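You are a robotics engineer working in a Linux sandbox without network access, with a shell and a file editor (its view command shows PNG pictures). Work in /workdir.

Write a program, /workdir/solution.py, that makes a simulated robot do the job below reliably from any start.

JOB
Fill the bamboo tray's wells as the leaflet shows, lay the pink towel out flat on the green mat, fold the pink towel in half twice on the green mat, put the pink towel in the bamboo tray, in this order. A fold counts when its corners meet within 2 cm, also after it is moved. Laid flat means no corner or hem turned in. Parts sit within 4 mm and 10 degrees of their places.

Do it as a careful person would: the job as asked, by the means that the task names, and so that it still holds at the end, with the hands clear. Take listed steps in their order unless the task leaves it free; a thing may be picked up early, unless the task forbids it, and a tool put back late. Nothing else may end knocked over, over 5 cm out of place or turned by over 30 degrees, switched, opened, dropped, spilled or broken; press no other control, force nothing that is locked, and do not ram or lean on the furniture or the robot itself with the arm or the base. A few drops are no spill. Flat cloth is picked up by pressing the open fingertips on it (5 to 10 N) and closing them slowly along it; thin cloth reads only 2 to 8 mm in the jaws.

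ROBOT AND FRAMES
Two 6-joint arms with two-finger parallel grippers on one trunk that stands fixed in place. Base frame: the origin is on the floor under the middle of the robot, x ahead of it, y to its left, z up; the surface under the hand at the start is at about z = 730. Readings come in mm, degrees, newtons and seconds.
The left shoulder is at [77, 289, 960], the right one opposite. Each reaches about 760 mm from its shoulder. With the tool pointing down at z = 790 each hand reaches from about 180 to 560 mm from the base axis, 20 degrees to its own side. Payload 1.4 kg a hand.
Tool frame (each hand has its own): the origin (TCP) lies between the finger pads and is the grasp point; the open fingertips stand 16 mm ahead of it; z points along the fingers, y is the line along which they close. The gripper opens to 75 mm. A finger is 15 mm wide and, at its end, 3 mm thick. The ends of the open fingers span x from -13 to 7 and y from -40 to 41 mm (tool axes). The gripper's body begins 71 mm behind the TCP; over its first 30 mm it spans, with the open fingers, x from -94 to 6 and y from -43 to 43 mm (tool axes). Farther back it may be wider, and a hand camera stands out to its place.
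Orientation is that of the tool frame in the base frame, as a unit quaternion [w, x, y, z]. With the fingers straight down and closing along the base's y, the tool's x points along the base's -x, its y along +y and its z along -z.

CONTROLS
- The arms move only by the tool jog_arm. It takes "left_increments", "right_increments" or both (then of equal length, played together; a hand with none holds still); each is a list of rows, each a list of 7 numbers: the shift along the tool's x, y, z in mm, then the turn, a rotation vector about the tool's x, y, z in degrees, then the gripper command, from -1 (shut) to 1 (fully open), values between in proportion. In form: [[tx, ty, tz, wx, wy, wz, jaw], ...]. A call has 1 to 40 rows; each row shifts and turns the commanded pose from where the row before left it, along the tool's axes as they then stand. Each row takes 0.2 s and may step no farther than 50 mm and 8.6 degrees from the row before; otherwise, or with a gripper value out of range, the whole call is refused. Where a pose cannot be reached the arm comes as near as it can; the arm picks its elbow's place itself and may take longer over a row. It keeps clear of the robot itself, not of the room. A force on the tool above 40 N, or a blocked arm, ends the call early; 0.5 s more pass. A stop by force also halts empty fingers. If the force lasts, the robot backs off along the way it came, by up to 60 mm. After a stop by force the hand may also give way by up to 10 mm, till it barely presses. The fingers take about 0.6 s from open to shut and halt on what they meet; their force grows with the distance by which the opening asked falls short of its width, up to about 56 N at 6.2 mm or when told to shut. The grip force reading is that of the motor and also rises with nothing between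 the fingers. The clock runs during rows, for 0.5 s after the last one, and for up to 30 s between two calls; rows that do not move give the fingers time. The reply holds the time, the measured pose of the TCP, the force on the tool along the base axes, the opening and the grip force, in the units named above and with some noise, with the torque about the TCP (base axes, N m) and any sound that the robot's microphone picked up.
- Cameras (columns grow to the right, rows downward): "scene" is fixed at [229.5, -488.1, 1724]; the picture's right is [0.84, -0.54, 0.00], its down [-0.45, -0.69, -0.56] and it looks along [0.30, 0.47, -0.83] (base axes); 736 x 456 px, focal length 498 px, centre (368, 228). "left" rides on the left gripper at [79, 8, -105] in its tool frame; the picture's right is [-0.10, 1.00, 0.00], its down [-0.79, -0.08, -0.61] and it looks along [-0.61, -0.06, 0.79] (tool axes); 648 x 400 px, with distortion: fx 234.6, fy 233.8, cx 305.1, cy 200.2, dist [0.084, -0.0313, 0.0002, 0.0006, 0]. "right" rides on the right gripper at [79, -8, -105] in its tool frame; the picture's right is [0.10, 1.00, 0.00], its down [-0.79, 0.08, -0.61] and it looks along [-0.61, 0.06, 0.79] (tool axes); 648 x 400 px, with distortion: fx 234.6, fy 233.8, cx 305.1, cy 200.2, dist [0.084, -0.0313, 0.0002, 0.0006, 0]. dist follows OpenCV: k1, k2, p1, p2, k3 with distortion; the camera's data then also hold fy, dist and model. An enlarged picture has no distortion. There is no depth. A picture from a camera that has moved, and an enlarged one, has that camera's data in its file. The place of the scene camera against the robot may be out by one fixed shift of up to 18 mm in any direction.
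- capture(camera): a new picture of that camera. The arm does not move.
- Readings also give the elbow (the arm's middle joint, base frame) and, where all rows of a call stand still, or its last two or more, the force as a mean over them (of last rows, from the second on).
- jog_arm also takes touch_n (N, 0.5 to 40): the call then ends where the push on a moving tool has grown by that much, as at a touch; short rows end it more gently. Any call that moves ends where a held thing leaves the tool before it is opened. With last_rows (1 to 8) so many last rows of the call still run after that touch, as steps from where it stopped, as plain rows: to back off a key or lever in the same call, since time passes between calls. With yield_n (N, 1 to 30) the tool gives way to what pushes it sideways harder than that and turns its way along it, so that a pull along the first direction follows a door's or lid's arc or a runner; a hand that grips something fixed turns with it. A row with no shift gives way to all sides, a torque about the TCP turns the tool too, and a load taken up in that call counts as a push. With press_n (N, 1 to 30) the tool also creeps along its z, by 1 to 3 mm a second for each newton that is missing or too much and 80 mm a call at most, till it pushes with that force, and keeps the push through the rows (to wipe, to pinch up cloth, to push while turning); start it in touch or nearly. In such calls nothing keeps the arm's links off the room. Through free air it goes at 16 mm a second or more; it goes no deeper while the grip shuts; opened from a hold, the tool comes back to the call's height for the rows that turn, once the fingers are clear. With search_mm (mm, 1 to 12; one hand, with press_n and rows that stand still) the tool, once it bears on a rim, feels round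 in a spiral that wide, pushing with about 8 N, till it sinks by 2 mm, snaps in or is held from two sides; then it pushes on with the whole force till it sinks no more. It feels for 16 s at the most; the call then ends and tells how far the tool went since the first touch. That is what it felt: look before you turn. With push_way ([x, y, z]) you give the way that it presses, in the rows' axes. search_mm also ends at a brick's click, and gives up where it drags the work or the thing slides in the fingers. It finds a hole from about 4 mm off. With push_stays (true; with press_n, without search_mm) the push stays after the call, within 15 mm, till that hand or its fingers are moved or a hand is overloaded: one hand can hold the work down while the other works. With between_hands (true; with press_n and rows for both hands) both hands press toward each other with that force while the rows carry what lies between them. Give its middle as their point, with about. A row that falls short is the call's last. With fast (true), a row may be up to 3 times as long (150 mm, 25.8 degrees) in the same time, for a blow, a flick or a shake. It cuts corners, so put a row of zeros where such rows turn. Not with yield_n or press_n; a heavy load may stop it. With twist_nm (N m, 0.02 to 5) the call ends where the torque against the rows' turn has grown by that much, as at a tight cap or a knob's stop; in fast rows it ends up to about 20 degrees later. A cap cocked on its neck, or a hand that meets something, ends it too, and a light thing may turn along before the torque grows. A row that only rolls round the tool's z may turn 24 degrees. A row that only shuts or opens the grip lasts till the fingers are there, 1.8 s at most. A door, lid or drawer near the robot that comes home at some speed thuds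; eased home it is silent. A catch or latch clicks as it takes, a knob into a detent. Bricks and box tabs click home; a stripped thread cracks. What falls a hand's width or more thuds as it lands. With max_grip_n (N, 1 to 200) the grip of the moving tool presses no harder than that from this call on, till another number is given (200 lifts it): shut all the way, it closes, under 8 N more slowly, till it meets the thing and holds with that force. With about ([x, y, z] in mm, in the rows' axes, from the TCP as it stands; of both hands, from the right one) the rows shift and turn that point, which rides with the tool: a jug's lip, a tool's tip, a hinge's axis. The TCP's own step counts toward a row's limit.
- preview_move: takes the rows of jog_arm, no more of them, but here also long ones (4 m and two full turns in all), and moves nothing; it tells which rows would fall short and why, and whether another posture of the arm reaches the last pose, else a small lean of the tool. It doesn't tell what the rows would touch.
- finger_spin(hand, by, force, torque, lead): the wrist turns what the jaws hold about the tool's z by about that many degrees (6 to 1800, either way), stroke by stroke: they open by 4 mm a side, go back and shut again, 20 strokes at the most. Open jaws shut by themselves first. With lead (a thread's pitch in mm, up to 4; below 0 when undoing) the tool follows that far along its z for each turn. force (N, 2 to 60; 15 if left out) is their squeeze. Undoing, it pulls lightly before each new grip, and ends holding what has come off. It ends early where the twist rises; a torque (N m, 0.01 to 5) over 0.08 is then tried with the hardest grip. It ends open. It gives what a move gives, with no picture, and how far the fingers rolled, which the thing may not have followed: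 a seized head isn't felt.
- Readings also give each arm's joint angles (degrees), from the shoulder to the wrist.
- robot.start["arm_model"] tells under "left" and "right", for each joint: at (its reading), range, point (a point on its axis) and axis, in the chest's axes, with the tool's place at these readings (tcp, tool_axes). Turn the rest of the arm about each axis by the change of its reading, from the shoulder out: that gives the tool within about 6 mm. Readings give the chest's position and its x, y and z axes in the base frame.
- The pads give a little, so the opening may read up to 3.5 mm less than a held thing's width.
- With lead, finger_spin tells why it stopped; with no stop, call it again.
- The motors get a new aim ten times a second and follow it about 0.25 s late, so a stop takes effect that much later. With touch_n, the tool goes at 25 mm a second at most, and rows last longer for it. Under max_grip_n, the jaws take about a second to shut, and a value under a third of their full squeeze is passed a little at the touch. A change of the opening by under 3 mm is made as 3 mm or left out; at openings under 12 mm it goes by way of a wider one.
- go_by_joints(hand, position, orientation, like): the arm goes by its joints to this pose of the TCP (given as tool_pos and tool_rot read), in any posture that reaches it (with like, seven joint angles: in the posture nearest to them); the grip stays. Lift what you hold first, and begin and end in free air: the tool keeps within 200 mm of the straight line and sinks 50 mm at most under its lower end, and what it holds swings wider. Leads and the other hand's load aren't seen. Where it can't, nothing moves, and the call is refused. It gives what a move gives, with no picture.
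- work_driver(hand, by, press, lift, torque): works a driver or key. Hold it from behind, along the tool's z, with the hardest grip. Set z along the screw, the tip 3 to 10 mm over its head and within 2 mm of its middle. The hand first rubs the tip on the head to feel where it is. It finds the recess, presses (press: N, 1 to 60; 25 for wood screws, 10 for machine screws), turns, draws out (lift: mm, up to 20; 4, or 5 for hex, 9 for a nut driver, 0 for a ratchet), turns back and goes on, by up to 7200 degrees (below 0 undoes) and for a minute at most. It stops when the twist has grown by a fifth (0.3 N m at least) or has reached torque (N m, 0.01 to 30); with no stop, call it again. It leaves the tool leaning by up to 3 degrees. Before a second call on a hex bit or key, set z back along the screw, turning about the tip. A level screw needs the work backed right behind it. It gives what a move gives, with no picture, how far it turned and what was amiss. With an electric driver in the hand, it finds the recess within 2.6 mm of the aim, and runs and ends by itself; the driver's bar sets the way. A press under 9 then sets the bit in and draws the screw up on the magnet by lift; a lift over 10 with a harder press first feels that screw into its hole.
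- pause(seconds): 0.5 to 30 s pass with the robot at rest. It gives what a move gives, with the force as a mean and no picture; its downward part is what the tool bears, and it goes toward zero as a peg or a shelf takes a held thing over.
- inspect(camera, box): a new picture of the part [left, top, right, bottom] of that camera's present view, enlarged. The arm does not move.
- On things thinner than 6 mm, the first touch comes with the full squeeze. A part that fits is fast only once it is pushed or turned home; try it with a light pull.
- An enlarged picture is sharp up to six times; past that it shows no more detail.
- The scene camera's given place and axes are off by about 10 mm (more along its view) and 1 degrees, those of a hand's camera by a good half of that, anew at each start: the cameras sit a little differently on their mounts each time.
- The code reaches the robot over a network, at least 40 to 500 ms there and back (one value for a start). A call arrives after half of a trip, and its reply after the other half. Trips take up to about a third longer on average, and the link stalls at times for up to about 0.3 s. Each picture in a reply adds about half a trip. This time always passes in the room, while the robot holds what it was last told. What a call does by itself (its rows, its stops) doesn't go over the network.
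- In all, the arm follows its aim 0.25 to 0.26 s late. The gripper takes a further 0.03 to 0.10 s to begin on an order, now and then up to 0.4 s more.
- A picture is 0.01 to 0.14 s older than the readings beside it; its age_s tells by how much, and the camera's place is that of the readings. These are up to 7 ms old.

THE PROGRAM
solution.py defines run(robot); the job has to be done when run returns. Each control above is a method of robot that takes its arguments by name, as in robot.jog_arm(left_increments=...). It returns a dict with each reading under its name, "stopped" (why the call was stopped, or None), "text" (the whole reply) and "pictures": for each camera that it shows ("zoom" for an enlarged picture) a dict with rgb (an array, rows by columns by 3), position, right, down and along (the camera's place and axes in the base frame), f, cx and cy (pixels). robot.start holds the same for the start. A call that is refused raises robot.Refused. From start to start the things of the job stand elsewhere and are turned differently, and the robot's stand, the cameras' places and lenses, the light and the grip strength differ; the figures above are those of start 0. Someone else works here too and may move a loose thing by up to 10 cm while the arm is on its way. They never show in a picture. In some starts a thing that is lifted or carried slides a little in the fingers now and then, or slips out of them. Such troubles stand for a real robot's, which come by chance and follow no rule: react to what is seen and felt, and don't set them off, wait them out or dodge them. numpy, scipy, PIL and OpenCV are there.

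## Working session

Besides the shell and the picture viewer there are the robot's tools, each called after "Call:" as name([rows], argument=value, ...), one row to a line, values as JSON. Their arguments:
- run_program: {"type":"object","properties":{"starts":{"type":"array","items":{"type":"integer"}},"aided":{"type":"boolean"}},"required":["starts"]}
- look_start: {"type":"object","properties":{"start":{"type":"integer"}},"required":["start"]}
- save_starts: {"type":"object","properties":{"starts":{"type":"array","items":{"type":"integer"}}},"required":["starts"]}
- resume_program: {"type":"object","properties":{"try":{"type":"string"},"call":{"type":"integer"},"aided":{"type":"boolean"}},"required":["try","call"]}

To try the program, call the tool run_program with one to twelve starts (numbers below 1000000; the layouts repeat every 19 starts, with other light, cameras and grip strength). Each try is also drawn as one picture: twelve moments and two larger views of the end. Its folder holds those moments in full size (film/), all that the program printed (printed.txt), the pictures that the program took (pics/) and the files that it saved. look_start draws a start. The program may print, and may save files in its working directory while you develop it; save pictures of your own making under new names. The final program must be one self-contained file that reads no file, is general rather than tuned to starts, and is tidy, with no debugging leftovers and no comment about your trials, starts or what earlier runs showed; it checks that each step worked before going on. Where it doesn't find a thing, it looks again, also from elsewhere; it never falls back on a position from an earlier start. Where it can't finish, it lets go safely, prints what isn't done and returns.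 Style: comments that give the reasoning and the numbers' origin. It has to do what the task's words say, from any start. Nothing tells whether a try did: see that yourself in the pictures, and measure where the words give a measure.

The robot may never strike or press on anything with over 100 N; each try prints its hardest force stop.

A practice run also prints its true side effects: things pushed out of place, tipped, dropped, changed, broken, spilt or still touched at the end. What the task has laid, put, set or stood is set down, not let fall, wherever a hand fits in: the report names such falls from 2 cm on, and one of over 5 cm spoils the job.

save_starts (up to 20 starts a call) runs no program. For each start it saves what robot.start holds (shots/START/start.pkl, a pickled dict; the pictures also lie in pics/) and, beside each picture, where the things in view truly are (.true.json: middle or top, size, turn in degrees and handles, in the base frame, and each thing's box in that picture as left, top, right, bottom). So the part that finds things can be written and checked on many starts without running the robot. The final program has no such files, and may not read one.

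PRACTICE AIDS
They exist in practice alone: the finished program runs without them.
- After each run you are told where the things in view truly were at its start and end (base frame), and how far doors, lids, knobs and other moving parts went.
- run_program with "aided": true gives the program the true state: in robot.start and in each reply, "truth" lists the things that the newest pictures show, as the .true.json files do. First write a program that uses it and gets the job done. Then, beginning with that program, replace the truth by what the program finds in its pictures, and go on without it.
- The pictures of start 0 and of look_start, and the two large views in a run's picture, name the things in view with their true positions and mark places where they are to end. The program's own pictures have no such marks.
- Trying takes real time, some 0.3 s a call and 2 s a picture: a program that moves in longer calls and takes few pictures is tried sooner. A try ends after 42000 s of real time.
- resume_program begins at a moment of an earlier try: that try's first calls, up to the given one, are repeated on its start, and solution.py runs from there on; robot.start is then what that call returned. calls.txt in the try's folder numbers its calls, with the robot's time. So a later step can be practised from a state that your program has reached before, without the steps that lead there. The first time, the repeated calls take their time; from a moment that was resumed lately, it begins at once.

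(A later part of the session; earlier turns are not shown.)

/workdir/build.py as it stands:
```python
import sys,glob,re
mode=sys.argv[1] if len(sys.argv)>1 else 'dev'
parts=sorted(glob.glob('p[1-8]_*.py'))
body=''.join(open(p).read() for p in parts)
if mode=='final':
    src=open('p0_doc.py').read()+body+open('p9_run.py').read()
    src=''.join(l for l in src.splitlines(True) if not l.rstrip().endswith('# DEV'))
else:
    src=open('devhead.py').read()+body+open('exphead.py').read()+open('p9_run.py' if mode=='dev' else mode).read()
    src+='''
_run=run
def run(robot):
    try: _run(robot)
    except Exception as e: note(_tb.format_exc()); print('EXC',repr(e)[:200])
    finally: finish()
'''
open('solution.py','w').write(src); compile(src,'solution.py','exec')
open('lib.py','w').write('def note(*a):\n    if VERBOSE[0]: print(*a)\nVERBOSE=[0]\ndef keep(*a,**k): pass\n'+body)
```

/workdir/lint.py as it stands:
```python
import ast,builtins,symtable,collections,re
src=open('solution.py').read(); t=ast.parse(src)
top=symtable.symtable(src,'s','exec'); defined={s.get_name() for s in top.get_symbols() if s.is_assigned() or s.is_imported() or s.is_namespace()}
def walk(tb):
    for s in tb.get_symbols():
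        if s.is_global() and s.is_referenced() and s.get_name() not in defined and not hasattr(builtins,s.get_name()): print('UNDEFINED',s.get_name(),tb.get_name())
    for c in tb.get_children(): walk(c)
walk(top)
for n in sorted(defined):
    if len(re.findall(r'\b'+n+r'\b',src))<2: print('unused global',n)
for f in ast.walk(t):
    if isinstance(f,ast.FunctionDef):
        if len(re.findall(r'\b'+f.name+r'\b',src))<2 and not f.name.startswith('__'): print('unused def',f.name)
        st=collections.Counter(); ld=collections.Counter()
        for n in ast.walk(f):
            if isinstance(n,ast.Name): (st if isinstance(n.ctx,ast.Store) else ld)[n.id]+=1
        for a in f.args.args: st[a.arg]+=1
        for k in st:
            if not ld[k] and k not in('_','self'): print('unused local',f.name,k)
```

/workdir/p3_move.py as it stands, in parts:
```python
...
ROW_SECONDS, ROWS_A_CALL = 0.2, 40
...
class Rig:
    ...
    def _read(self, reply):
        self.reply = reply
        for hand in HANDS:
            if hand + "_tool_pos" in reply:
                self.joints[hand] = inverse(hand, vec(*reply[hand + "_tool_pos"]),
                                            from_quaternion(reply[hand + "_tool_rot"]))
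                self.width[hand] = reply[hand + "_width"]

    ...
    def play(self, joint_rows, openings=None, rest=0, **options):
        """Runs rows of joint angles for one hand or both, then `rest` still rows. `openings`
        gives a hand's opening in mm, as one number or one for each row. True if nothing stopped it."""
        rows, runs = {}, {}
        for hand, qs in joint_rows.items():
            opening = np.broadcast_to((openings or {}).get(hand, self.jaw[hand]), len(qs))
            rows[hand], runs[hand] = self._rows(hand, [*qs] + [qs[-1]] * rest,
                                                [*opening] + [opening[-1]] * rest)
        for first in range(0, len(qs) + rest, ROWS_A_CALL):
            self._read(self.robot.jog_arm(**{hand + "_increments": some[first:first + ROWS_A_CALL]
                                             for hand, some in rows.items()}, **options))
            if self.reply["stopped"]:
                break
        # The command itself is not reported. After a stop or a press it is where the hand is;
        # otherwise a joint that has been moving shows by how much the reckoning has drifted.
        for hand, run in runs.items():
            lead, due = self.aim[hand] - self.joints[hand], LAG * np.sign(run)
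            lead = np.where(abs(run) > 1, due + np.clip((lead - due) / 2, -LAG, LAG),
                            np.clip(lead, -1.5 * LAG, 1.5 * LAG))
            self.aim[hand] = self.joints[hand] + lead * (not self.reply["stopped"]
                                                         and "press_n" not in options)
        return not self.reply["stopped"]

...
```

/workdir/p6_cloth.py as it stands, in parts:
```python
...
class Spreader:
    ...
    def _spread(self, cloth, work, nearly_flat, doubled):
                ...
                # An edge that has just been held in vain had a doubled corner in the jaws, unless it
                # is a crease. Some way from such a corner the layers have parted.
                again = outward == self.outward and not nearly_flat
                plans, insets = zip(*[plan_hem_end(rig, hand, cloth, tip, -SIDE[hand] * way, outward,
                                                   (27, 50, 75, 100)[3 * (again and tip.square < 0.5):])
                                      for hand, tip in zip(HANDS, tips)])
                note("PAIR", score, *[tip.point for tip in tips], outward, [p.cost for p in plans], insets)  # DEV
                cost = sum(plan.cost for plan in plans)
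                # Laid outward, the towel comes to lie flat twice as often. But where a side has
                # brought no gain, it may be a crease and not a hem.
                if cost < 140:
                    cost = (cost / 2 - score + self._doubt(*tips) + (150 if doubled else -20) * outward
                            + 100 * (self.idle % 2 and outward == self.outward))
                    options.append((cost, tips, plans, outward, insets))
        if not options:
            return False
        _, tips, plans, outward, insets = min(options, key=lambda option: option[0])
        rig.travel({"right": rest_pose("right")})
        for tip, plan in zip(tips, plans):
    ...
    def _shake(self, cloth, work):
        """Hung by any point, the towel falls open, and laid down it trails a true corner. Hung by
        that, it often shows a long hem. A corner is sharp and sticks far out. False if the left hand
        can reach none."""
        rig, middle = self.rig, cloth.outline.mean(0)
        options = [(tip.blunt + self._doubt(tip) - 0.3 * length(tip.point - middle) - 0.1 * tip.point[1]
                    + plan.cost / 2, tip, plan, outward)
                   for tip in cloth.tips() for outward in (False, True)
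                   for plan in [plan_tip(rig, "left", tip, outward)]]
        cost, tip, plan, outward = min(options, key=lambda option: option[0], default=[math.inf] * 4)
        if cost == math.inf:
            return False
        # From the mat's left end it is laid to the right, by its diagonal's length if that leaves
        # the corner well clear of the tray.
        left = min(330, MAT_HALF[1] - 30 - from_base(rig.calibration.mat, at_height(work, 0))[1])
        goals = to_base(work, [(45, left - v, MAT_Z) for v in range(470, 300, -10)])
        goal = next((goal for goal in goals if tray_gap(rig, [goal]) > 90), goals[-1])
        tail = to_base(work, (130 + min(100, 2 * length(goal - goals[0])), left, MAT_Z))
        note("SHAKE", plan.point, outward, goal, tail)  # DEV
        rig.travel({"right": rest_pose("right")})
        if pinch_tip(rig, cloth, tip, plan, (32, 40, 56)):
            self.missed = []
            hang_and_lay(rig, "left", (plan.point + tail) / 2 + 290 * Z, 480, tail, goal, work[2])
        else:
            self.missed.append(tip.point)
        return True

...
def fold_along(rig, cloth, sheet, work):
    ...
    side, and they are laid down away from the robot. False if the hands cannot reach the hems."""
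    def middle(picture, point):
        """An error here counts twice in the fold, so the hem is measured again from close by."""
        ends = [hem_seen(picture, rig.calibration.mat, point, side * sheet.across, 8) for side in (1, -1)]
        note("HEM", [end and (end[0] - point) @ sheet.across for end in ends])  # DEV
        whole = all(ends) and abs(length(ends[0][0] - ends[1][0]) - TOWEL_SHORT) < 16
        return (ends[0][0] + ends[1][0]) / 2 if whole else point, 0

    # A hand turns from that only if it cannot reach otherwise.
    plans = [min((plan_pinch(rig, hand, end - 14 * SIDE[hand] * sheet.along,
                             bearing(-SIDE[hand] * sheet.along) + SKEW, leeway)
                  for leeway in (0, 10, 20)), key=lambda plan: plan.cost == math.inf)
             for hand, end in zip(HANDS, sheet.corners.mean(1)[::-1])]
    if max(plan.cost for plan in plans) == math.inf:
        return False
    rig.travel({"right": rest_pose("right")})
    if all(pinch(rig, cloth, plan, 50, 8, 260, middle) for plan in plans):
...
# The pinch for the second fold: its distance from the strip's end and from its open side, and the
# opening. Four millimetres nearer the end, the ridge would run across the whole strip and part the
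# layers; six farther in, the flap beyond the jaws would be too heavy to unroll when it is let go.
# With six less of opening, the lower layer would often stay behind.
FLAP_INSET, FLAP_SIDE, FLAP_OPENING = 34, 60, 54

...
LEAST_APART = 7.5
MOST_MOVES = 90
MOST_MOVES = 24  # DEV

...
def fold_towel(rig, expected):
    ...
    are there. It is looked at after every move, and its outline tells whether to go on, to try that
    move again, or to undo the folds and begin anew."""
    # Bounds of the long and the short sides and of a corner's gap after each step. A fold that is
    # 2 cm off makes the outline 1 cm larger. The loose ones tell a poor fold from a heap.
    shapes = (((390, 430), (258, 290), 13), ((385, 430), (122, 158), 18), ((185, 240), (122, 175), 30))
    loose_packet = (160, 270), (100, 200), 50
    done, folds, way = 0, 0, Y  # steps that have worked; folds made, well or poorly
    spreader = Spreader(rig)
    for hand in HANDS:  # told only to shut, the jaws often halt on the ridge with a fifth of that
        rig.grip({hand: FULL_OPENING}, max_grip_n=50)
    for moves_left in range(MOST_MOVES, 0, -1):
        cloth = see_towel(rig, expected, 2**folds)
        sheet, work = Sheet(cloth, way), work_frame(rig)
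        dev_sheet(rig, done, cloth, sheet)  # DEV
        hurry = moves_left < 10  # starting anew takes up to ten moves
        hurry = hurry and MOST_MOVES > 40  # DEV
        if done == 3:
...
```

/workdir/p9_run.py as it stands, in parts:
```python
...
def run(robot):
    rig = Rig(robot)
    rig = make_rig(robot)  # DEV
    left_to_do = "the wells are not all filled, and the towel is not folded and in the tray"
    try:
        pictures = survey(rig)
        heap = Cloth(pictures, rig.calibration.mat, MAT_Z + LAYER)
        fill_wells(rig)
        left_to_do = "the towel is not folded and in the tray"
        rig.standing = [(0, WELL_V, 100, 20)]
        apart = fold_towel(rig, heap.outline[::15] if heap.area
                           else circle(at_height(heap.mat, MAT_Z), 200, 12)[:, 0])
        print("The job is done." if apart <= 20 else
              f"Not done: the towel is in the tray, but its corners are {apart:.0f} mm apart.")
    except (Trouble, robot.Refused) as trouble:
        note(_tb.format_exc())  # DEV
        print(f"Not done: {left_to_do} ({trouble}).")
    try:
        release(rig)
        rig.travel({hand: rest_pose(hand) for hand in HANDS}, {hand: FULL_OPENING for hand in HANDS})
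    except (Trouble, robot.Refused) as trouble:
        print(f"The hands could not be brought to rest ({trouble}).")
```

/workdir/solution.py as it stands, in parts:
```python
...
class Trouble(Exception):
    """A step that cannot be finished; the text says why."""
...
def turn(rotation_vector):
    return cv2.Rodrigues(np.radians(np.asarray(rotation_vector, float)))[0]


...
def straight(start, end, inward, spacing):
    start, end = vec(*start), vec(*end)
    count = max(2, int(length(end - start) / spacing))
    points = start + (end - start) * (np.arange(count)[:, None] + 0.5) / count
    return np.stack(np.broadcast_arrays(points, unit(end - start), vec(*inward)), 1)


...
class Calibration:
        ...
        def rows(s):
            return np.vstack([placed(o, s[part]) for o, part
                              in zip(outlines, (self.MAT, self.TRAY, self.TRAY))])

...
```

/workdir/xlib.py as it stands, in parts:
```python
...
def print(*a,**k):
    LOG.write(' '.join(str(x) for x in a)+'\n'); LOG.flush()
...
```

```bash
cd /workdir && cp p6_cloth.py p6_112.txt && cp p3_move.py p3_112.txt && cp p9_run.py p9_112.txt && python3 - <<'E'
def sub(path, pairs):
    s=open(path).read()
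    for a,b in pairs:
        assert s.count(a)==1,(path,a,s.count(a))
        s=s.replace(a,b)
    open(path,'w').write(s)
sub('p6_cloth.py',[
("""                # Laid outward, the towel comes to lie flat twice as often. But where a side has
                # brought no gain, it may be a crease and not a hem.
""","""                # The far hem has the preference, unless it is known to be a crease. A side that
                # has brought no gain may be a crease too, so then the other has its turn.
"""),
("""Hung by
        that, it often shows a long hem. A corner is sharp and sticks far out. False if the left hand
        can reach none.""","""Hung by
        that, its hems fall straight. A corner is sharp and sticks far out. False if the left hand
        can reach none."""),
("""# opening. Four millimetres nearer the end, the ridge would run across the whole strip and part the
# layers; six farther in, the flap beyond the jaws would be too heavy to unroll when it is let go.
# With six less of opening, the lower layer would often stay behind.
""","""# opening. Within 30 mm of the end, the ridge would run across the whole strip and part the layers;
# from 40 mm on, the flap beyond the jaws would be too heavy to unroll when it is let go. A narrower
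# bite could leave the lower layer behind.
"""),
("""  # told only to shut, the jaws often halt on the ridge with a fifth of that""",
 """  # with a force set, the jaws squeeze a soft ridge instead of halting on it"""),
("""    # A hand turns from that only if it cannot reach otherwise.""",
 """    # A hand turns from the skewed heading only if it cannot reach otherwise."""),
("""MOST_MOVES = 90
""","""MOST_MOVES = 130  # enough to begin anew a dozen times
"""),
])
sub('p3_move.py',[
("""        rows, runs = {}, {}
        for hand, qs in joint_rows.items():""","""        rows, runs, jaws = {}, {}, dict(self.jaw)
        for hand, qs in joint_rows.items():"""),
("""            self._read(self.robot.jog_arm(**{hand + "_increments": some[first:first + ROWS_A_CALL]
                                             for hand, some in rows.items()}, **options))
""","""            try:
                self._read(self.robot.jog_arm(**{hand + "_increments": some[first:first + ROWS_A_CALL]
                                                 for hand, some in rows.items()}, **options))
            except self.robot.Refused as refusal:  # nothing of that call has moved
                self.aim, self.jaw = dict(self.joints), jaws
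                raise Trouble(f"a move was refused: {refusal}") from refusal
"""),
])
sub('p9_run.py',[
("""        print("The job is done." if apart <= 20 else
              f"Not done: the towel is in the tray, but its corners are {apart:.0f} mm apart.")
""","""        print("The job is done." if apart <= 20 else
              "Not done: the towel is in the tray, but its corners are not seen to meet within 2 cm.")
"""),
])
E
python3 build.py final && python3 lint.py && awk 'length>110' solution.py | wc -l && diff final_112.txt solution.py; grep -n "DEV\|note(\|keep(\|open(" solution.py | head; python3 -c "
import importlib.util as u
s=u.spec_from_file_location('s','solution.py'); m=u.module_from_spec(s); s.loader.exec_module(m); print('imports ok')"; rm -rf __pycache__; cp solution.py final_113.txt
```

```text
0
733c733
<         rows, runs = {}, {}
---
>         rows, runs, jaws = {}, {}, dict(self.jaw)
739,740c739,744
<             self._read(self.robot.jog_arm(**{hand + "_increments": some[first:first + ROWS_A_CALL]
<                                              for hand, some in rows.items()}, **options))
---
>             try:
>                 self._read(self.robot.jog_arm(**{hand + "_increments": some[first:first + ROWS_A_CALL]
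>                                                  for hand, some in rows.items()}, **options))
>             except self.robot.Refused as refusal:  # nothing of that call has moved
>                 self.aim, self.jaw = dict(self.joints), jaws
>                 raise Trouble(f"a move was refused: {refusal}") from refusal
2156,2157c2160,2161
<                 # Laid outward, the towel comes to lie flat twice as often. But where a side has
<                 # brought no gain, it may be a crease and not a hem.
---
>                 # The far hem has the preference, unless it is known to be a crease. A side that
>                 # has brought no gain may be a crease too, so then the other has its turn.
2177c2181
<         that, it often shows a long hem. A corner is sharp and sticks far out. False if the left hand
---
>         that, its hems fall straight. A corner is sharp and sticks far out. False if the left hand
2265c2269
<     # A hand turns from that only if it cannot reach otherwise.
---
>     # A hand turns from the skewed heading only if it cannot reach otherwise.
2292,2294c2296,2298
< # opening. Four millimetres nearer the end, the ridge would run across the whole strip and part the
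< # layers; six farther in, the flap beyond the jaws would be too heavy to unroll when it is let go.
< # With six less of opening, the lower layer would often stay behind.
---
> # opening. Within 30 mm of the end, the ridge would run across the whole strip and part the layers;
> # from 40 mm on, the flap beyond the jaws would be too heavy to unroll when it is let go. A narrower
> # bite could leave the lower layer behind.
2466c2470
< MOST_MOVES = 90
---
> MOST_MOVES = 130  # enough to begin anew a dozen times
2491c2495
<     for hand in HANDS:  # told only to shut, the jaws often halt on the ridge with a fifth of that
---
>     for hand in HANDS:  # with a force set, the jaws squeeze a soft ridge instead of halting on it
2547c2551
<               f"Not done: the towel is in the tray, but its corners are {apart:.0f} mm apart.")
---
>               "Not done: the towel is in the tray, but its corners are not seen to meet within 2 cm.")
imports ok
```

Call:
run_program(starts=[201,202,203,204,205,206,207,208,209,210,211,212], aided=false)

```text
start 201: the program ran to its end; ended at 1005 s after 546 calls; force stops 0; side effects: none; picture: runs/113_start201/film.png
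truly, at the start (base frame, mm): base coat bottle middle [435.0, -255.0, 772.0], turned -90.0 degrees; colour coat bottle middle [370.0, -205.0, 772.0], turned -90.0 degrees; gloss coat bottle middle [305.0, -155.0, 772.0], turned -90.0 degrees; nail oil bottle middle [440.0, -155.0, 772.0], turned -90.0 degrees; sanding block middle [300.0, -253.0, 772.0], turned -90.0 degrees; pink towel middle [481.0, 290.0, 751.0], its own corners [[549.0, 379.0, 733.0], [456.0, 305.0, 733.0], [372.0, 226.0, 734.0], [632.0, 308.0, 739.0]], 30% lying open; green mat top [510.0, 115.0, 730.0], turned 90.0 degrees; bamboo tray top [373.0, -205.0, 735.0], turned -90.0 degrees; bamboo tray middle [400.0, -205.0, 743.0], turned -90.0 degrees; swatch stick middle [474.0, -418.0, 748.0], turned 89.0 degrees; swatch stick middle [508.0, -418.0, 748.0], turned 90.0 degrees; swatch stick middle [541.0, -418.0, 748.0], turned 91.0 degrees
truly, at the end (base frame, mm): base coat bottle middle [537.0, -127.0, 775.0], turned -90.0 degrees; colour coat bottle middle [536.0, -168.0, 775.0], turned -90.0 degrees; gloss coat bottle middle [537.0, -207.0, 775.0], turned -88.0 degrees; nail oil bottle middle [536.0, -248.0, 775.0], turned -90.0 degrees; sanding block middle [537.0, -286.0, 775.0], turned -90.0 degrees; pink towel middle [383.0, -201.0, 747.0], its own corners [[492.0, -137.0, 750.0], [486.0, -139.0, 745.0], [479.0, -147.0, 738.0], [477.0, -139.0, 757.0]], 26% lying open; green mat top [510.0, 115.0, 730.0], turned 90.0 degrees; bamboo tray top [374.0, -205.0, 735.0], turned -90.0 degrees; swatch stick middle [474.0, -418.0, 748.0], turned 89.0 degrees; swatch stick middle [508.0, -418.0, 748.0], turned 90.0 degrees; bamboo tray middle [400.0, -205.0, 743.0], turned -90.0 degrees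; swatch stick middle [541.0, -418.0, 748.0], turned 91.0 degrees; stick rest middle [560.0, -420.0, 737.0], turned -90.0 degrees; swatch stick middle [579.0, -418.0, 748.0], turned 89.0 degrees; swatch stick middle [613.0, -418.0, 748.0], turned 90.0 degrees; fan stand middle [525.0, -635.0, 762.0], turned -90.0 degrees
The towel lies flat.
It is folded once.
A move was broken off (the way is out of the right arm's reach); the next look shows what has come of it.
The towel lies flat.
It is folded once.
It is folded twice.
In the tray, the corners are 15 mm apart.
The job is done.

start 202: the program ran to its end; ended at 587 s after 336 calls; force stops 0; side effects: none; picture: runs/113_start202/film.png
truly, at the start (base frame, mm): base coat bottle middle [448.0, -383.0, 772.0], turned -88.0 degrees; colour coat bottle middle [381.0, -336.0, 772.0], turned -88.0 degrees; gloss coat bottle middle [314.0, -289.0, 772.0], turned -88.0 degrees; nail oil bottle middle [449.0, -283.0, 772.0], turned -88.0 degrees; sanding block middle [313.0, -387.0, 772.0], turned -88.0 degrees; pink towel middle [432.0, 149.0, 752.0], its own corners [[501.0, 236.0, 733.0], [386.0, 165.0, 733.0], [324.0, 108.0, 734.0], [585.0, 154.0, 733.0]], 28% lying open; green mat top [510.0, -35.0, 730.0], turned 90.0 degrees; bamboo tray top [385.0, -336.0, 735.0], turned -88.0 degrees; bamboo tray middle [411.0, -335.0, 743.0], turned -88.0 degrees; swatch stick middle [474.0, -568.0, 748.0], turned 89.0 degrees; swatch stick middle [508.0, -568.0, 748.0], turned 90.0 degrees; swatch stick middle [541.0, -568.0, 748.0], turned 91.0 degrees; swatch stick middle [579.0, -568.0, 748.0], turned 89.0 degrees; stick rest middle [560.0, -570.0, 737.0], turned -90.0 degrees; swatch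 stick middle [613.0, -568.0, 748.0], turned 90.0 degrees
truly, at the end (base frame, mm): base coat bottle middle [545.0, -251.0, 775.0], turned -88.0 degrees; colour coat bottle middle [546.0, -291.0, 775.0], turned -88.0 degrees; gloss coat bottle middle [548.0, -331.0, 775.0], turned -87.0 degrees; nail oil bottle middle [550.0, -372.0, 775.0], turned -89.0 degrees; sanding block middle [550.0, -409.0, 775.0], turned -88.0 degrees; pink towel middle [398.0, -333.0, 747.0], its own corners [[492.0, -255.0, 740.0], [494.0, -254.0, 748.0], [483.0, -261.0, 760.0], [480.0, -258.0, 738.0]], 26% lying open; green mat top [510.0, -35.0, 730.0], turned 90.0 degrees; bamboo tray top [385.0, -336.0, 735.0], turned -88.0 degrees; bamboo tray middle [411.0, -335.0, 743.0], turned -88.0 degrees; swatch stick middle [474.0, -568.0, 748.0], turned 89.0 degrees; swatch stick middle [508.0, -568.0, 748.0], turned 90.0 degrees; swatch stick middle [541.0, -568.0, 748.0], turned 91.0 degrees; stick rest middle [560.0, -570.0, 737.0], turned -90.0 degrees; swatch stick middle [579.0, -568.0, 748.0], turned 89.0 degrees
The towel lies flat.
It is folded once.
It is folded twice.
In the tray, the corners are 13 mm apart.
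The job is done.

start 203: the program ran to its end; ended at 970 s after 497 calls; force stops 0; side effects: none; picture: runs/113_start203/film.png
truly, at the start (base frame, mm): base coat bottle middle [385.0, -305.0, 772.0], turned -90.0 degrees; colour coat bottle middle [320.0, -255.0, 772.0], turned -90.0 degrees; gloss coat bottle middle [255.0, -205.0, 772.0], turned -90.0 degrees; nail oil bottle middle [390.0, -205.0, 772.0], turned -90.0 degrees; sanding block middle [250.0, -303.0, 772.0], turned -90.0 degrees; pink towel middle [364.0, 247.0, 754.0], its own corners [[390.0, 349.0, 733.0], [308.0, 241.0, 733.0], [270.0, 169.0, 733.0], [502.0, 301.0, 733.0]], 26% lying open; green mat top [460.0, 65.0, 730.0], turned 90.0 degrees; bamboo tray top [323.0, -255.0, 735.0], turned -90.0 degrees; bamboo tray middle [350.0, -255.0, 743.0], turned -90.0 degrees; swatch stick middle [424.0, -468.0, 748.0], turned 89.0 degrees; swatch stick middle [458.0, -468.0, 748.0], turned 90.0 degrees; swatch stick middle [491.0, -468.0, 748.0], turned 91.0 degrees; leaflet middle [680.0, -93.0, 863.0], turned -82.0 degrees; swatch stick middle [529.0, -468.0, 748.0], turned 89.0 degrees; stick rest middle [510.0, -470.0, 737.0], turned -90.0 degrees; swatch stick middle [563.0, -468.0, 748.0], turned 90.0 degrees
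truly, at the end (base frame, mm): base coat bottle middle [485.0, -178.0, 775.0], turned -90.0 degrees; colour coat bottle middle [485.0, -217.0, 775.0], turned -90.0 degrees; gloss coat bottle middle [485.0, -257.0, 775.0], turned -94.0 degrees; nail oil bottle middle [487.0, -297.0, 775.0], turned -90.0 degrees; sanding block middle [485.0, -335.0, 775.0], turned -90.0 degrees; pink towel middle [333.0, -255.0, 747.0], its own corners [[426.0, -184.0, 755.0], [426.0, -196.0, 738.0], [436.0, -189.0, 741.0], [429.0, -181.0, 749.0]], 26% lying open; green mat top [460.0, 65.0, 730.0], turned 90.0 degrees; bamboo tray top [323.0, -255.0, 735.0], turned -90.0 degrees; swatch stick middle [424.0, -468.0, 748.0], turned 89.0 degrees; bamboo tray middle [350.0, -255.0, 743.0], turned -90.0 degrees; swatch stick middle [458.0, -468.0, 748.0], turned 90.0 degrees; swatch stick middle [491.0, -468.0, 748.0], turned 91.0 degrees; stick rest middle [510.0, -470.0, 737.0], turned -90.0 degrees; swatch stick middle [529.0, -468.0, 748.0], turned 89.0 degrees; swatch stick middle [563.0, -468.0, 748.0], turned 90.0 degrees; swatch stick middle [596.0, -468.0, 748.0], turned 91.0 degrees
The towel lies flat.
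It is folded once.
The towel lies flat.
It is folded once.
It is folded twice.
In the tray, the corners are 11 mm apart.
The job is done.

start 204: the program ran to its end; ended at 626 s after 347 calls; force stops 0; side effects: none; picture: runs/113_start204/film.png
truly, at the start (base frame, mm): base coat bottle middle [435.0, -205.0, 772.0], turned -90.0 degrees; colour coat bottle middle [370.0, -155.0, 772.0], turned -90.0 degrees; gloss coat bottle middle [305.0, -105.0, 772.0], turned -90.0 degrees; nail oil bottle middle [440.0, -105.0, 772.0], turned -90.0 degrees; sanding block middle [300.0, -203.0, 772.0], turned -90.0 degrees; pink towel middle [471.0, 362.0, 754.0], its own corners [[526.0, 454.0, 733.0], [417.0, 374.0, 733.0], [367.0, 295.0, 733.0], [621.0, 390.0, 733.0]], 28% lying open; green mat top [510.0, 165.0, 730.0], turned 90.0 degrees; bamboo tray top [373.0, -155.0, 735.0], turned -90.0 degrees; bamboo tray middle [400.0, -155.0, 743.0], turned -90.0 degrees; swatch stick middle [474.0, -368.0, 748.0], turned 89.0 degrees; swatch stick middle [508.0, -368.0, 748.0], turned 90.0 degrees; swatch stick middle [541.0, -368.0, 748.0], turned 91.0 degrees; leaflet middle [709.0, 50.0, 863.0], turned -84.0 degrees; swatch stick middle [579.0, -368.0, 748.0], turned 89.0 degrees; stick rest middle [560.0, -370.0, 737.0], turned -90.0 degrees; swatch stick middle [613.0, -368.0, 748.0], turned 90.0 degrees
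truly, at the end (base frame, mm): base coat bottle middle [536.0, -77.0, 775.0], turned -93.0 degrees; colour coat bottle middle [536.0, -118.0, 775.0], turned -90.0 degrees; gloss coat bottle middle [536.0, -158.0, 775.0], turned -90.0 degrees; nail oil bottle middle [536.0, -198.0, 775.0], turned -90.0 degrees; sanding block middle [536.0, -236.0, 775.0], turned -90.0 degrees; pink towel middle [390.0, -147.0, 747.0], its own corners [[483.0, -75.0, 742.0], [492.0, -73.0, 752.0], [482.0, -76.0, 756.0], [476.0, -78.0, 738.0]], 26% lying open; green mat top [510.0, 165.0, 730.0], turned 90.0 degrees; bamboo tray top [374.0, -155.0, 735.0], turned -90.0 degrees; swatch stick middle [474.0, -368.0, 748.0], turned 89.0 degrees; swatch stick middle [508.0, -368.0, 748.0], turned 90.0 degrees; swatch stick middle [541.0, -368.0, 748.0], turned 91.0 degrees; bamboo tray middle [400.0, -155.0, 743.0], turned -90.0 degrees; stick rest middle [560.0, -370.0, 737.0], turned -90.0 degrees; swatch stick middle [579.0, -368.0, 748.0], turned 89.0 degrees; fan stand middle [525.0, -585.0, 762.0], turned -90.0 degrees; swatch stick middle [613.0, -368.0, 748.0], turned 90.0 degrees
The towel lies flat.
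It is folded once.
It is folded twice.
In the tray, the corners are 11 mm apart.
The job is done.

start 205: the program ran to its end; ended at 923 s after 436 calls; force stops 0; side effects: none; picture: runs/113_start205/film.png
truly, at the start (base frame, mm): base coat bottle middle [435.0, -405.0, 772.0], turned -90.0 degrees; colour coat bottle middle [370.0, -355.0, 772.0], turned -90.0 degrees; gloss coat bottle middle [305.0, -305.0, 772.0], turned -90.0 degrees; nail oil bottle middle [440.0, -305.0, 772.0], turned -90.0 degrees; sanding block middle [300.0, -403.0, 772.0], turned -90.0 degrees; pink towel middle [484.0, 207.0, 755.0], its own corners [[554.0, 289.0, 733.0], [438.0, 221.0, 733.0], [368.0, 155.0, 733.0], [628.0, 228.0, 733.0]], 26% lying open; green mat top [510.0, -35.0, 730.0], turned 90.0 degrees; bamboo tray top [373.0, -355.0, 735.0], turned -90.0 degrees; bamboo tray middle [400.0, -355.0, 743.0], turned -90.0 degrees; swatch stick middle [474.0, -568.0, 748.0], turned 89.0 degrees; swatch stick middle [508.0, -568.0, 748.0], turned 90.0 degrees; swatch stick middle [541.0, -568.0, 748.0], turned 91.0 degrees; swatch stick middle [579.0, -568.0, 748.0], turned 89.0 degrees; stick rest middle [560.0, -570.0, 737.0], turned -90.0 degrees
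truly, at the end (base frame, mm): base coat bottle middle [537.0, -278.0, 775.0], turned -90.0 degrees; colour coat bottle middle [537.0, -317.0, 775.0], turned -90.0 degrees; gloss coat bottle middle [537.0, -357.0, 775.0], turned -90.0 degrees; nail oil bottle middle [537.0, -397.0, 775.0], turned -90.0 degrees; sanding block middle [536.0, -435.0, 775.0], turned -90.0 degrees; pink towel middle [388.0, -354.0, 748.0], its own corners [[480.0, -286.0, 755.0], [483.0, -292.0, 738.0], [490.0, -289.0, 743.0], [488.0, -281.0, 748.0]], 26% lying open; green mat top [510.0, -35.0, 730.0], turned 90.0 degrees; bamboo tray top [374.0, -355.0, 735.0], turned -90.0 degrees; bamboo tray middle [400.0, -355.0, 743.0], turned -90.0 degrees; swatch stick middle [474.0, -568.0, 748.0], turned 89.0 degrees; swatch stick middle [508.0, -568.0, 748.0], turned 90.0 degrees; swatch stick middle [541.0, -568.0, 748.0], turned 91.0 degrees; stick rest middle [560.0, -570.0, 737.0], turned -90.0 degrees; swatch stick middle [579.0, -568.0, 748.0], turned 89.0 degrees
The towel lies flat.
It is folded once.
The towel lies flat.
It is folded once.
It is folded twice.
In the tray, the corners are 8 mm apart.
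The job is done.

start 206: the program ran to its end; ended at 1003 s after 503 calls; force stops 0; side effects: none; picture: runs/113_start206/film.png
truly, at the start (base frame, mm): base coat bottle middle [435.0, -255.0, 772.0], turned -90.0 degrees; colour coat bottle middle [370.0, -205.0, 772.0], turned -90.0 degrees; gloss coat bottle middle [305.0, -155.0, 772.0], turned -90.0 degrees; nail oil bottle middle [440.0, -155.0, 772.0], turned -90.0 degrees; sanding block middle [300.0, -253.0, 772.0], turned -90.0 degrees; pink towel middle [381.0, 297.0, 754.0], its own corners [[427.0, 390.0, 733.0], [326.0, 299.0, 733.0], [277.0, 234.0, 733.0], [517.0, 355.0, 736.0]], 26% lying open; green mat top [510.0, 115.0, 730.0], turned 90.0 degrees; bamboo tray top [374.0, -205.0, 735.0], turned -90.0 degrees; bamboo tray middle [400.0, -205.0, 743.0], turned -90.0 degrees; swatch stick middle [474.0, -418.0, 748.0], turned 89.0 degrees; swatch stick middle [508.0, -418.0, 748.0], turned 90.0 degrees; swatch stick middle [542.0, -418.0, 748.0], turned 91.0 degrees; swatch stick middle [579.0, -418.0, 748.0], turned 89.0 degrees
truly, at the end (base frame, mm): base coat bottle middle [537.0, -127.0, 775.0], turned -91.0 degrees; colour coat bottle middle [537.0, -167.0, 775.0], turned -90.0 degrees; gloss coat bottle middle [537.0, -207.0, 775.0], turned -90.0 degrees; nail oil bottle middle [536.0, -248.0, 775.0], turned -91.0 degrees; sanding block middle [536.0, -286.0, 775.0], turned -90.0 degrees; pink towel middle [382.0, -209.0, 748.0], its own corners [[477.0, -135.0, 740.0], [484.0, -133.0, 749.0], [467.0, -135.0, 758.0], [473.0, -150.0, 738.0]], 26% lying open; green mat top [510.0, 115.0, 730.0], turned 90.0 degrees; bamboo tray top [374.0, -205.0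, 735.0], turned -90.0 degrees; swatch stick middle [474.0, -418.0, 748.0], turned 89.0 degrees; swatch stick middle [508.0, -418.0, 748.0], turned 90.0 degrees; bamboo tray middle [400.0, -205.0, 743.0], turned -90.0 degrees; swatch stick middle [542.0, -418.0, 748.0], turned 91.0 degrees; stick rest middle [560.0, -420.0, 737.0], turned -90.0 degrees; swatch stick middle [579.0, -418.0, 748.0], turned 89.0 degrees; swatch stick middle [613.0, -418.0, 748.0], turned 90.0 degrees; fan stand middle [525.0, -635.0, 762.0], turned -90.0 degrees
The towel lies flat.
It is folded once.
The towel lies flat.
It is folded once.
It is folded twice.
In the tray, the corners are 16 mm apart.
The job is done.

start 207: the program ran to its end; ended at 1580 s after 774 calls; force stops 0; side effects: none; picture: runs/113_start207/film.png
truly, at the start (base frame, mm): base coat bottle middle [485.0, -355.0, 772.0], turned -90.0 degrees; colour coat bottle middle [420.0, -305.0, 772.0], turned -90.0 degrees; gloss coat bottle middle [355.0, -255.0, 772.0], turned -90.0 degrees; nail oil bottle middle [490.0, -255.0, 772.0], turned -90.0 degrees; sanding block middle [350.0, -353.0, 772.0], turned -90.0 degrees; pink towel middle [507.0, 227.0, 752.0], its own corners [[587.0, 304.0, 733.0], [468.0, 242.0, 732.0], [396.0, 168.0, 733.0], [655.0, 241.0, 733.0]], 28% lying open; green mat top [560.0, 15.0, 730.0], turned 90.0 degrees; bamboo tray top [423.0, -305.0, 735.0], turned -90.0 degrees; swatch stick middle [524.0, -518.0, 748.0], turned 89.0 degrees; bamboo tray middle [450.0, -305.0, 743.0], turned -90.0 degrees; swatch stick middle [558.0, -518.0, 748.0], turned 90.0 degrees; swatch stick middle [591.0, -518.0, 748.0], turned 91.0 degrees
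truly, at the end (base frame, mm): base coat bottle middle [587.0, -228.0, 775.0], turned -90.0 degrees; colour coat bottle middle [586.0, -267.0, 775.0], turned -90.0 degrees; gloss coat bottle middle [585.0, -306.0, 775.0], turned -90.0 degrees; nail oil bottle middle [587.0, -347.0, 775.0], turned -90.0 degrees; sanding block middle [586.0, -385.0, 775.0], turned -90.0 degrees; pink towel middle [433.0, -302.0, 747.0], its own corners [[534.0, -231.0, 749.0], [527.0, -231.0, 744.0], [528.0, -239.0, 738.0], [524.0, -235.0, 757.0]], 26% lying open; green mat top [560.0, 15.0, 730.0], turned 90.0 degrees; bamboo tray top [423.0, -305.0, 735.0], turned -90.0 degrees; bamboo tray middle [450.0, -305.0, 743.0], turned -90.0 degrees; swatch stick middle [524.0, -518.0, 748.0], turned 89.0 degrees; swatch stick middle [558.0, -518.0, 748.0], turned 90.0 degrees; swatch stick middle [591.0, -518.0, 748.0], turned 91.0 degrees
The towel lies flat.
It is folded once.
The towel lies flat.
It is folded once.
The towel lies flat.
It is folded once.
It is folded twice.
In the tray, the corners are 11 mm apart.
The job is done.

start 208: the program ran to its end; ended at 1095 s after 531 calls; force stops 0; side effects: none; picture: runs/113_start208/film.png
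truly, at the start (base frame, mm): base coat bottle middle [385.0, -205.0, 772.0], turned -90.0 degrees; colour coat bottle middle [320.0, -155.0, 772.0], turned -90.0 degrees; gloss coat bottle middle [255.0, -105.0, 772.0], turned -90.0 degrees; nail oil bottle middle [390.0, -105.0, 772.0], turned -90.0 degrees; sanding block middle [250.0, -203.0, 772.0], turned -90.0 degrees; pink towel middle [319.0, 370.0, 753.0], its own corners [[370.0, 462.0, 733.0], [262.0, 378.0, 732.0], [214.0, 286.0, 733.0], [482.0, 399.0, 733.0]], 31% lying open; green mat top [460.0, 165.0, 730.0], turned 90.0 degrees; bamboo tray top [324.0, -155.0, 735.0], turned -90.0 degrees; bamboo tray middle [350.0, -155.0, 743.0], turned -90.0 degrees; swatch stick middle [424.0, -368.0, 748.0], turned 89.0 degrees; swatch stick middle [458.0, -368.0, 748.0], turned 90.0 degrees; swatch stick middle [492.0, -368.0, 748.0], turned 91.0 degrees; swatch stick middle [529.0, -368.0, 748.0], turned 89.0 degrees; leaflet middle [703.0, 114.0, 863.0], turned -105.0 degrees; stick rest middle [510.0, -370.0, 737.0], turned -90.0 degrees; swatch stick middle [563.0, -368.0, 748.0], turned 90.0 degrees
truly, at the end (base frame, mm): base coat bottle middle [487.0, -77.0, 775.0], turned -90.0 degrees; colour coat bottle middle [487.0, -117.0, 775.0], turned -91.0 degrees; gloss coat bottle middle [487.0, -158.0, 775.0], turned -90.0 degrees; nail oil bottle middle [487.0, -197.0, 775.0], turned -90.0 degrees; sanding block middle [486.0, -235.0, 775.0], turned -90.0 degrees; pink towel middle [339.0, -154.0, 748.0], its own corners [[434.0, -85.0, 738.0], [444.0, -85.0, 745.0], [430.0, -85.0, 755.0], [423.0, -87.0, 738.0]], 26% lying open; green mat top [460.0, 165.0, 730.0], turned 90.0 degrees; bamboo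 tray top [324.0, -155.0, 735.0], turned -90.0 degrees; swatch stick middle [424.0, -368.0, 748.0], turned 89.0 degrees; swatch stick middle [458.0, -368.0, 748.0], turned 90.0 degrees; swatch stick middle [492.0, -368.0, 748.0], turned 91.0 degrees; stick rest middle [510.0, -370.0, 737.0], turned -90.0 degrees; swatch stick middle [529.0, -368.0, 748.0], turned 89.0 degrees; bamboo tray middle [350.0, -155.0, 743.0], turned -90.0 degrees; fan stand middle [475.0, -585.0, 762.0], turned -90.0 degrees; swatch stick middle [563.0, -368.0, 748.0], turned 90.0 degrees
The towel lies flat.
It is folded once.
It is folded twice.
In the tray, the corners are 39 mm apart.
The towel lies flat.
It is folded once.
It is folded twice.
In the tray, the corners are 14 mm apart.
The job is done.

start 209: the program ran to its end; ended at 1599 s after 788 calls; force stops 0; side effects: none; picture: runs/113_start209/film.png
truly, at the start (base frame, mm): base coat bottle middle [485.0, -305.0, 772.0], turned -90.0 degrees; colour coat bottle middle [420.0, -255.0, 772.0], turned -90.0 degrees; gloss coat bottle middle [355.0, -205.0, 772.0], turned -90.0 degrees; nail oil bottle middle [490.0, -205.0, 772.0], turned -90.0 degrees; sanding block middle [350.0, -303.0, 772.0], turned -90.0 degrees; pink towel middle [453.0, 241.0, 753.0], its own corners [[498.0, 336.0, 733.0], [398.0, 247.0, 733.0], [350.0, 171.0, 733.0], [616.0, 284.0, 733.0]], 30% lying open; green mat top [560.0, 65.0, 730.0], turned 90.0 degrees; bamboo tray top [424.0, -255.0, 735.0], turned -90.0 degrees; bamboo tray middle [450.0, -255.0, 743.0], turned -90.0 degrees
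truly, at the end (base frame, mm): base coat bottle middle [587.0, -177.0, 775.0], turned -89.0 degrees; colour coat bottle middle [587.0, -217.0, 775.0], turned -90.0 degrees; gloss coat bottle middle [587.0, -257.0, 775.0], turned -90.0 degrees; nail oil bottle middle [587.0, -298.0, 775.0], turned -90.0 degrees; sanding block middle [586.0, -335.0, 775.0], turned -90.0 degrees; pink towel middle [448.0, -245.0, 747.0], its own corners [[548.0, -173.0, 749.0], [550.0, -173.0, 743.0], [535.0, -178.0, 738.0], [537.0, -180.0, 756.0]], 26% lying open; green mat top [560.0, 65.0, 730.0], turned 90.0 degrees; bamboo tray top [424.0, -255.0, 735.0], turned -90.0 degrees; bamboo tray middle [450.0, -255.0, 743.0], turned -90.0 degrees; swatch stick middle [524.0, -468.0, 748.0], turned 89.0 degrees; swatch stick middle [558.0, -468.0, 748.0], turned 90.0 degrees; swatch stick middle [592.0, -468.0, 748.0], turned 91.0 degrees; stick rest middle [610.0, -470.0, 737.0], turned -90.0 degrees; swatch stick middle [629.0, -468.0, 748.0], turned 89.0 degrees
The towel lies flat.
It is folded once.
The towel lies flat.
It is folded once.
It is folded twice.
In the tray, the corners are 21 mm apart.
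A move was broken off (the way is out of the right arm's reach); the next look shows what has come of it.
The towel lies flat.
It is folded once.
It is folded twice.
In the tray, the corners are 15 mm apart.
The job is done.

start 210: the program ran to its end; ended at 903 s after 399 calls; force stops 0; side effects: none; picture: runs/113_start210/film.png
truly, at the start (base frame, mm): base coat bottle middle [385.0, -205.0, 772.0], turned -90.0 degrees; colour coat bottle middle [320.0, -155.0, 772.0], turned -90.0 degrees; gloss coat bottle middle [255.0, -105.0, 772.0], turned -90.0 degrees; nail oil bottle middle [390.0, -105.0, 772.0], turned -90.0 degrees; sanding block middle [250.0, -203.0, 772.0], turned -90.0 degrees; pink towel middle [406.0, 389.0, 754.0], its own corners [[463.0, 478.0, 733.0], [352.0, 400.0, 733.0], [303.0, 321.0, 733.0], [552.0, 417.0, 733.0]], 27% lying open; green mat top [460.0, 165.0, 730.0], turned 90.0 degrees; bamboo tray top [324.0, -155.0, 735.0], turned -90.0 degrees; bamboo tray middle [350.0, -155.0, 743.0], turned -90.0 degrees; swatch stick middle [424.0, -368.0, 748.0], turned 89.0 degrees; swatch stick middle [458.0, -368.0, 748.0], turned 90.0 degrees
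truly, at the end (base frame, mm): base coat bottle middle [487.0, -77.0, 775.0], turned -90.0 degrees; colour coat bottle middle [486.0, -118.0, 775.0], turned -90.0 degrees; gloss coat bottle middle [485.0, -158.0, 775.0], turned -90.0 degrees; nail oil bottle middle [487.0, -198.0, 775.0], turned -90.0 degrees; sanding block middle [485.0, -235.0, 775.0], turned -90.0 degrees; pink towel middle [344.0, -153.0, 748.0], its own corners [[438.0, -85.0, 742.0], [449.0, -84.0, 745.0], [437.0, -86.0, 754.0], [432.0, -92.0, 738.0]], 26% lying open; green mat top [460.0, 165.0, 730.0], turned 90.0 degrees; bamboo tray top [324.0, -155.0, 735.0], turned -90.0 degrees; swatch stick middle [424.0, -368.0, 748.0], turned 89.0 degrees; swatch stick middle [458.0, -368.0, 748.0], turned 90.0 degrees; swatch stick middle [492.0, -368.0, 748.0], turned 91.0 degrees; stick rest middle [510.0, -370.0, 737.0], turned -90.0 degrees; swatch stick middle [529.0, -368.0, 748.0], turned 89.0 degrees; bamboo tray middle [350.0, -155.0, 743.0], turned -90.0 degrees; fan stand middle [475.0, -585.0, 762.0], turned -90.0 degrees; swatch stick middle [563.0, -368.0, 748.0], turned 90.0 degrees
The towel lies flat.
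It is folded once.
It is folded twice.
In the tray, the corners are 13 mm apart.
The job is done.

start 211: the program ran to its end; ended at 546 s after 313 calls; force stops 0; side effects: none; picture: runs/113_start211/film.png
truly, at the start (base frame, mm): base coat bottle middle [435.0, -405.0, 772.0], turned -90.0 degrees; colour coat bottle middle [370.0, -355.0, 772.0], turned -90.0 degrees; gloss coat bottle middle [305.0, -305.0, 772.0], turned -90.0 degrees; nail oil bottle middle [440.0, -305.0, 772.0], turned -90.0 degrees; sanding block middle [300.0, -403.0, 772.0], turned -90.0 degrees; pink towel middle [510.0, 143.0, 754.0], its own corners [[581.0, 228.0, 733.0], [466.0, 157.0, 733.0], [403.0, 98.0, 735.0], [661.0, 161.0, 738.0]], 28% lying open; green mat top [510.0, -35.0, 730.0], turned 90.0 degrees; bamboo tray top [373.0, -355.0, 735.0], turned -90.0 degrees; swatch stick middle [474.0, -568.0, 748.0], turned 89.0 degrees; bamboo tray middle [400.0, -355.0, 743.0], turned -90.0 degrees; swatch stick middle [508.0, -568.0, 748.0], turned 90.0 degrees; swatch stick middle [541.0, -568.0, 748.0], turned 91.0 degrees
truly, at the end (base frame, mm): base coat bottle middle [537.0, -277.0, 775.0], turned -90.0 degrees; colour coat bottle middle [535.0, -317.0, 775.0], turned -90.0 degrees; gloss coat bottle middle [537.0, -358.0, 775.0], turned -90.0 degrees; nail oil bottle middle [537.0, -397.0, 775.0], turned -90.0 degrees; sanding block middle [536.0, -435.0, 775.0], turned -90.0 degrees; pink towel middle [392.0, -355.0, 747.0], its own corners [[480.0, -279.0, 743.0], [491.0, -281.0, 753.0], [477.0, -281.0, 757.0], [483.0, -280.0, 738.0]], 26% lying open; green mat top [510.0, -35.0, 730.0], turned 90.0 degrees; bamboo tray top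 [374.0, -355.0, 735.0], turned -90.0 degrees; bamboo tray middle [400.0, -355.0, 743.0], turned -90.0 degrees; swatch stick middle [474.0, -568.0, 748.0], turned 89.0 degrees; swatch stick middle [508.0, -568.0, 748.0], turned 90.0 degrees; swatch stick middle [541.0, -568.0, 748.0], turned 91.0 degrees; stick rest middle [560.0, -570.0, 737.0], turned -90.0 degrees; swatch stick middle [579.0, -568.0, 748.0], turned 89.0 degrees
The towel lies flat.
It is folded once.
It is folded twice.
In the tray, the corners are 13 mm apart.
The job is done.

start 212: the program ran to its end; ended at 565 s after 314 calls; force stops 0; side effects: none; picture: runs/113_start212/film.png
truly, at the start (base frame, mm): base coat bottle middle [485.0, -405.0, 772.0], turned -90.0 degrees; colour coat bottle middle [420.0, -355.0, 772.0], turned -90.0 degrees; gloss coat bottle middle [355.0, -305.0, 772.0], turned -90.0 degrees; nail oil bottle middle [490.0, -305.0, 772.0], turned -90.0 degrees; sanding block middle [350.0, -403.0, 772.0], turned -90.0 degrees; pink towel middle [564.0, 188.0, 754.0], its own corners [[634.0, 271.0, 733.0], [517.0, 205.0, 734.0], [454.0, 159.0, 733.0], [714.0, 190.0, 733.0]], 27% lying open; green mat top [560.0, -35.0, 730.0], turned 90.0 degrees; bamboo tray top [423.0, -355.0, 735.0], turned -90.0 degrees; bamboo tray middle [450.0, -355.0, 743.0], turned -90.0 degrees; swatch stick middle [524.0, -568.0, 748.0], turned 89.0 degrees; swatch stick middle [558.0, -568.0, 748.0], turned 90.0 degrees; swatch stick middle [591.0, -568.0, 748.0], turned 91.0 degrees; swatch stick middle [629.0, -568.0, 748.0], turned 89.0 degrees; stick rest middle [610.0, -570.0, 737.0], turned -90.0 degrees
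truly, at the end (base frame, mm): base coat bottle middle [585.0, -277.0, 775.0], turned -90.0 degrees; colour coat bottle middle [587.0, -317.0, 775.0], turned -90.0 degrees; gloss coat bottle middle [587.0, -357.0, 775.0], turned -90.0 degrees; nail oil bottle middle [587.0, -397.0, 775.0], turned -90.0 degrees; sanding block middle [587.0, -435.0, 775.0], turned -90.0 degrees; pink towel middle [444.0, -354.0, 747.0], its own corners [[539.0, -280.0, 743.0], [547.0, -280.0, 752.0], [530.0, -282.0, 757.0], [532.0, -285.0, 738.0]], 27% lying open; green mat top [560.0, -35.0, 730.0], turned 90.0 degrees; bamboo tray top [424.0, -355.0, 735.0], turned -90.0 degrees; bamboo tray middle [450.0, -355.0, 743.0], turned -90.0 degrees; swatch stick middle [524.0, -568.0, 748.0], turned 89.0 degrees; swatch stick middle [558.0, -568.0, 748.0], turned 90.0 degrees; swatch stick middle [591.0, -568.0, 748.0], turned 91.0 degrees
The towel lies flat.
It is folded once.
It is folded twice.
In the tray, the corners are 16 mm apart.
The job is done.
```

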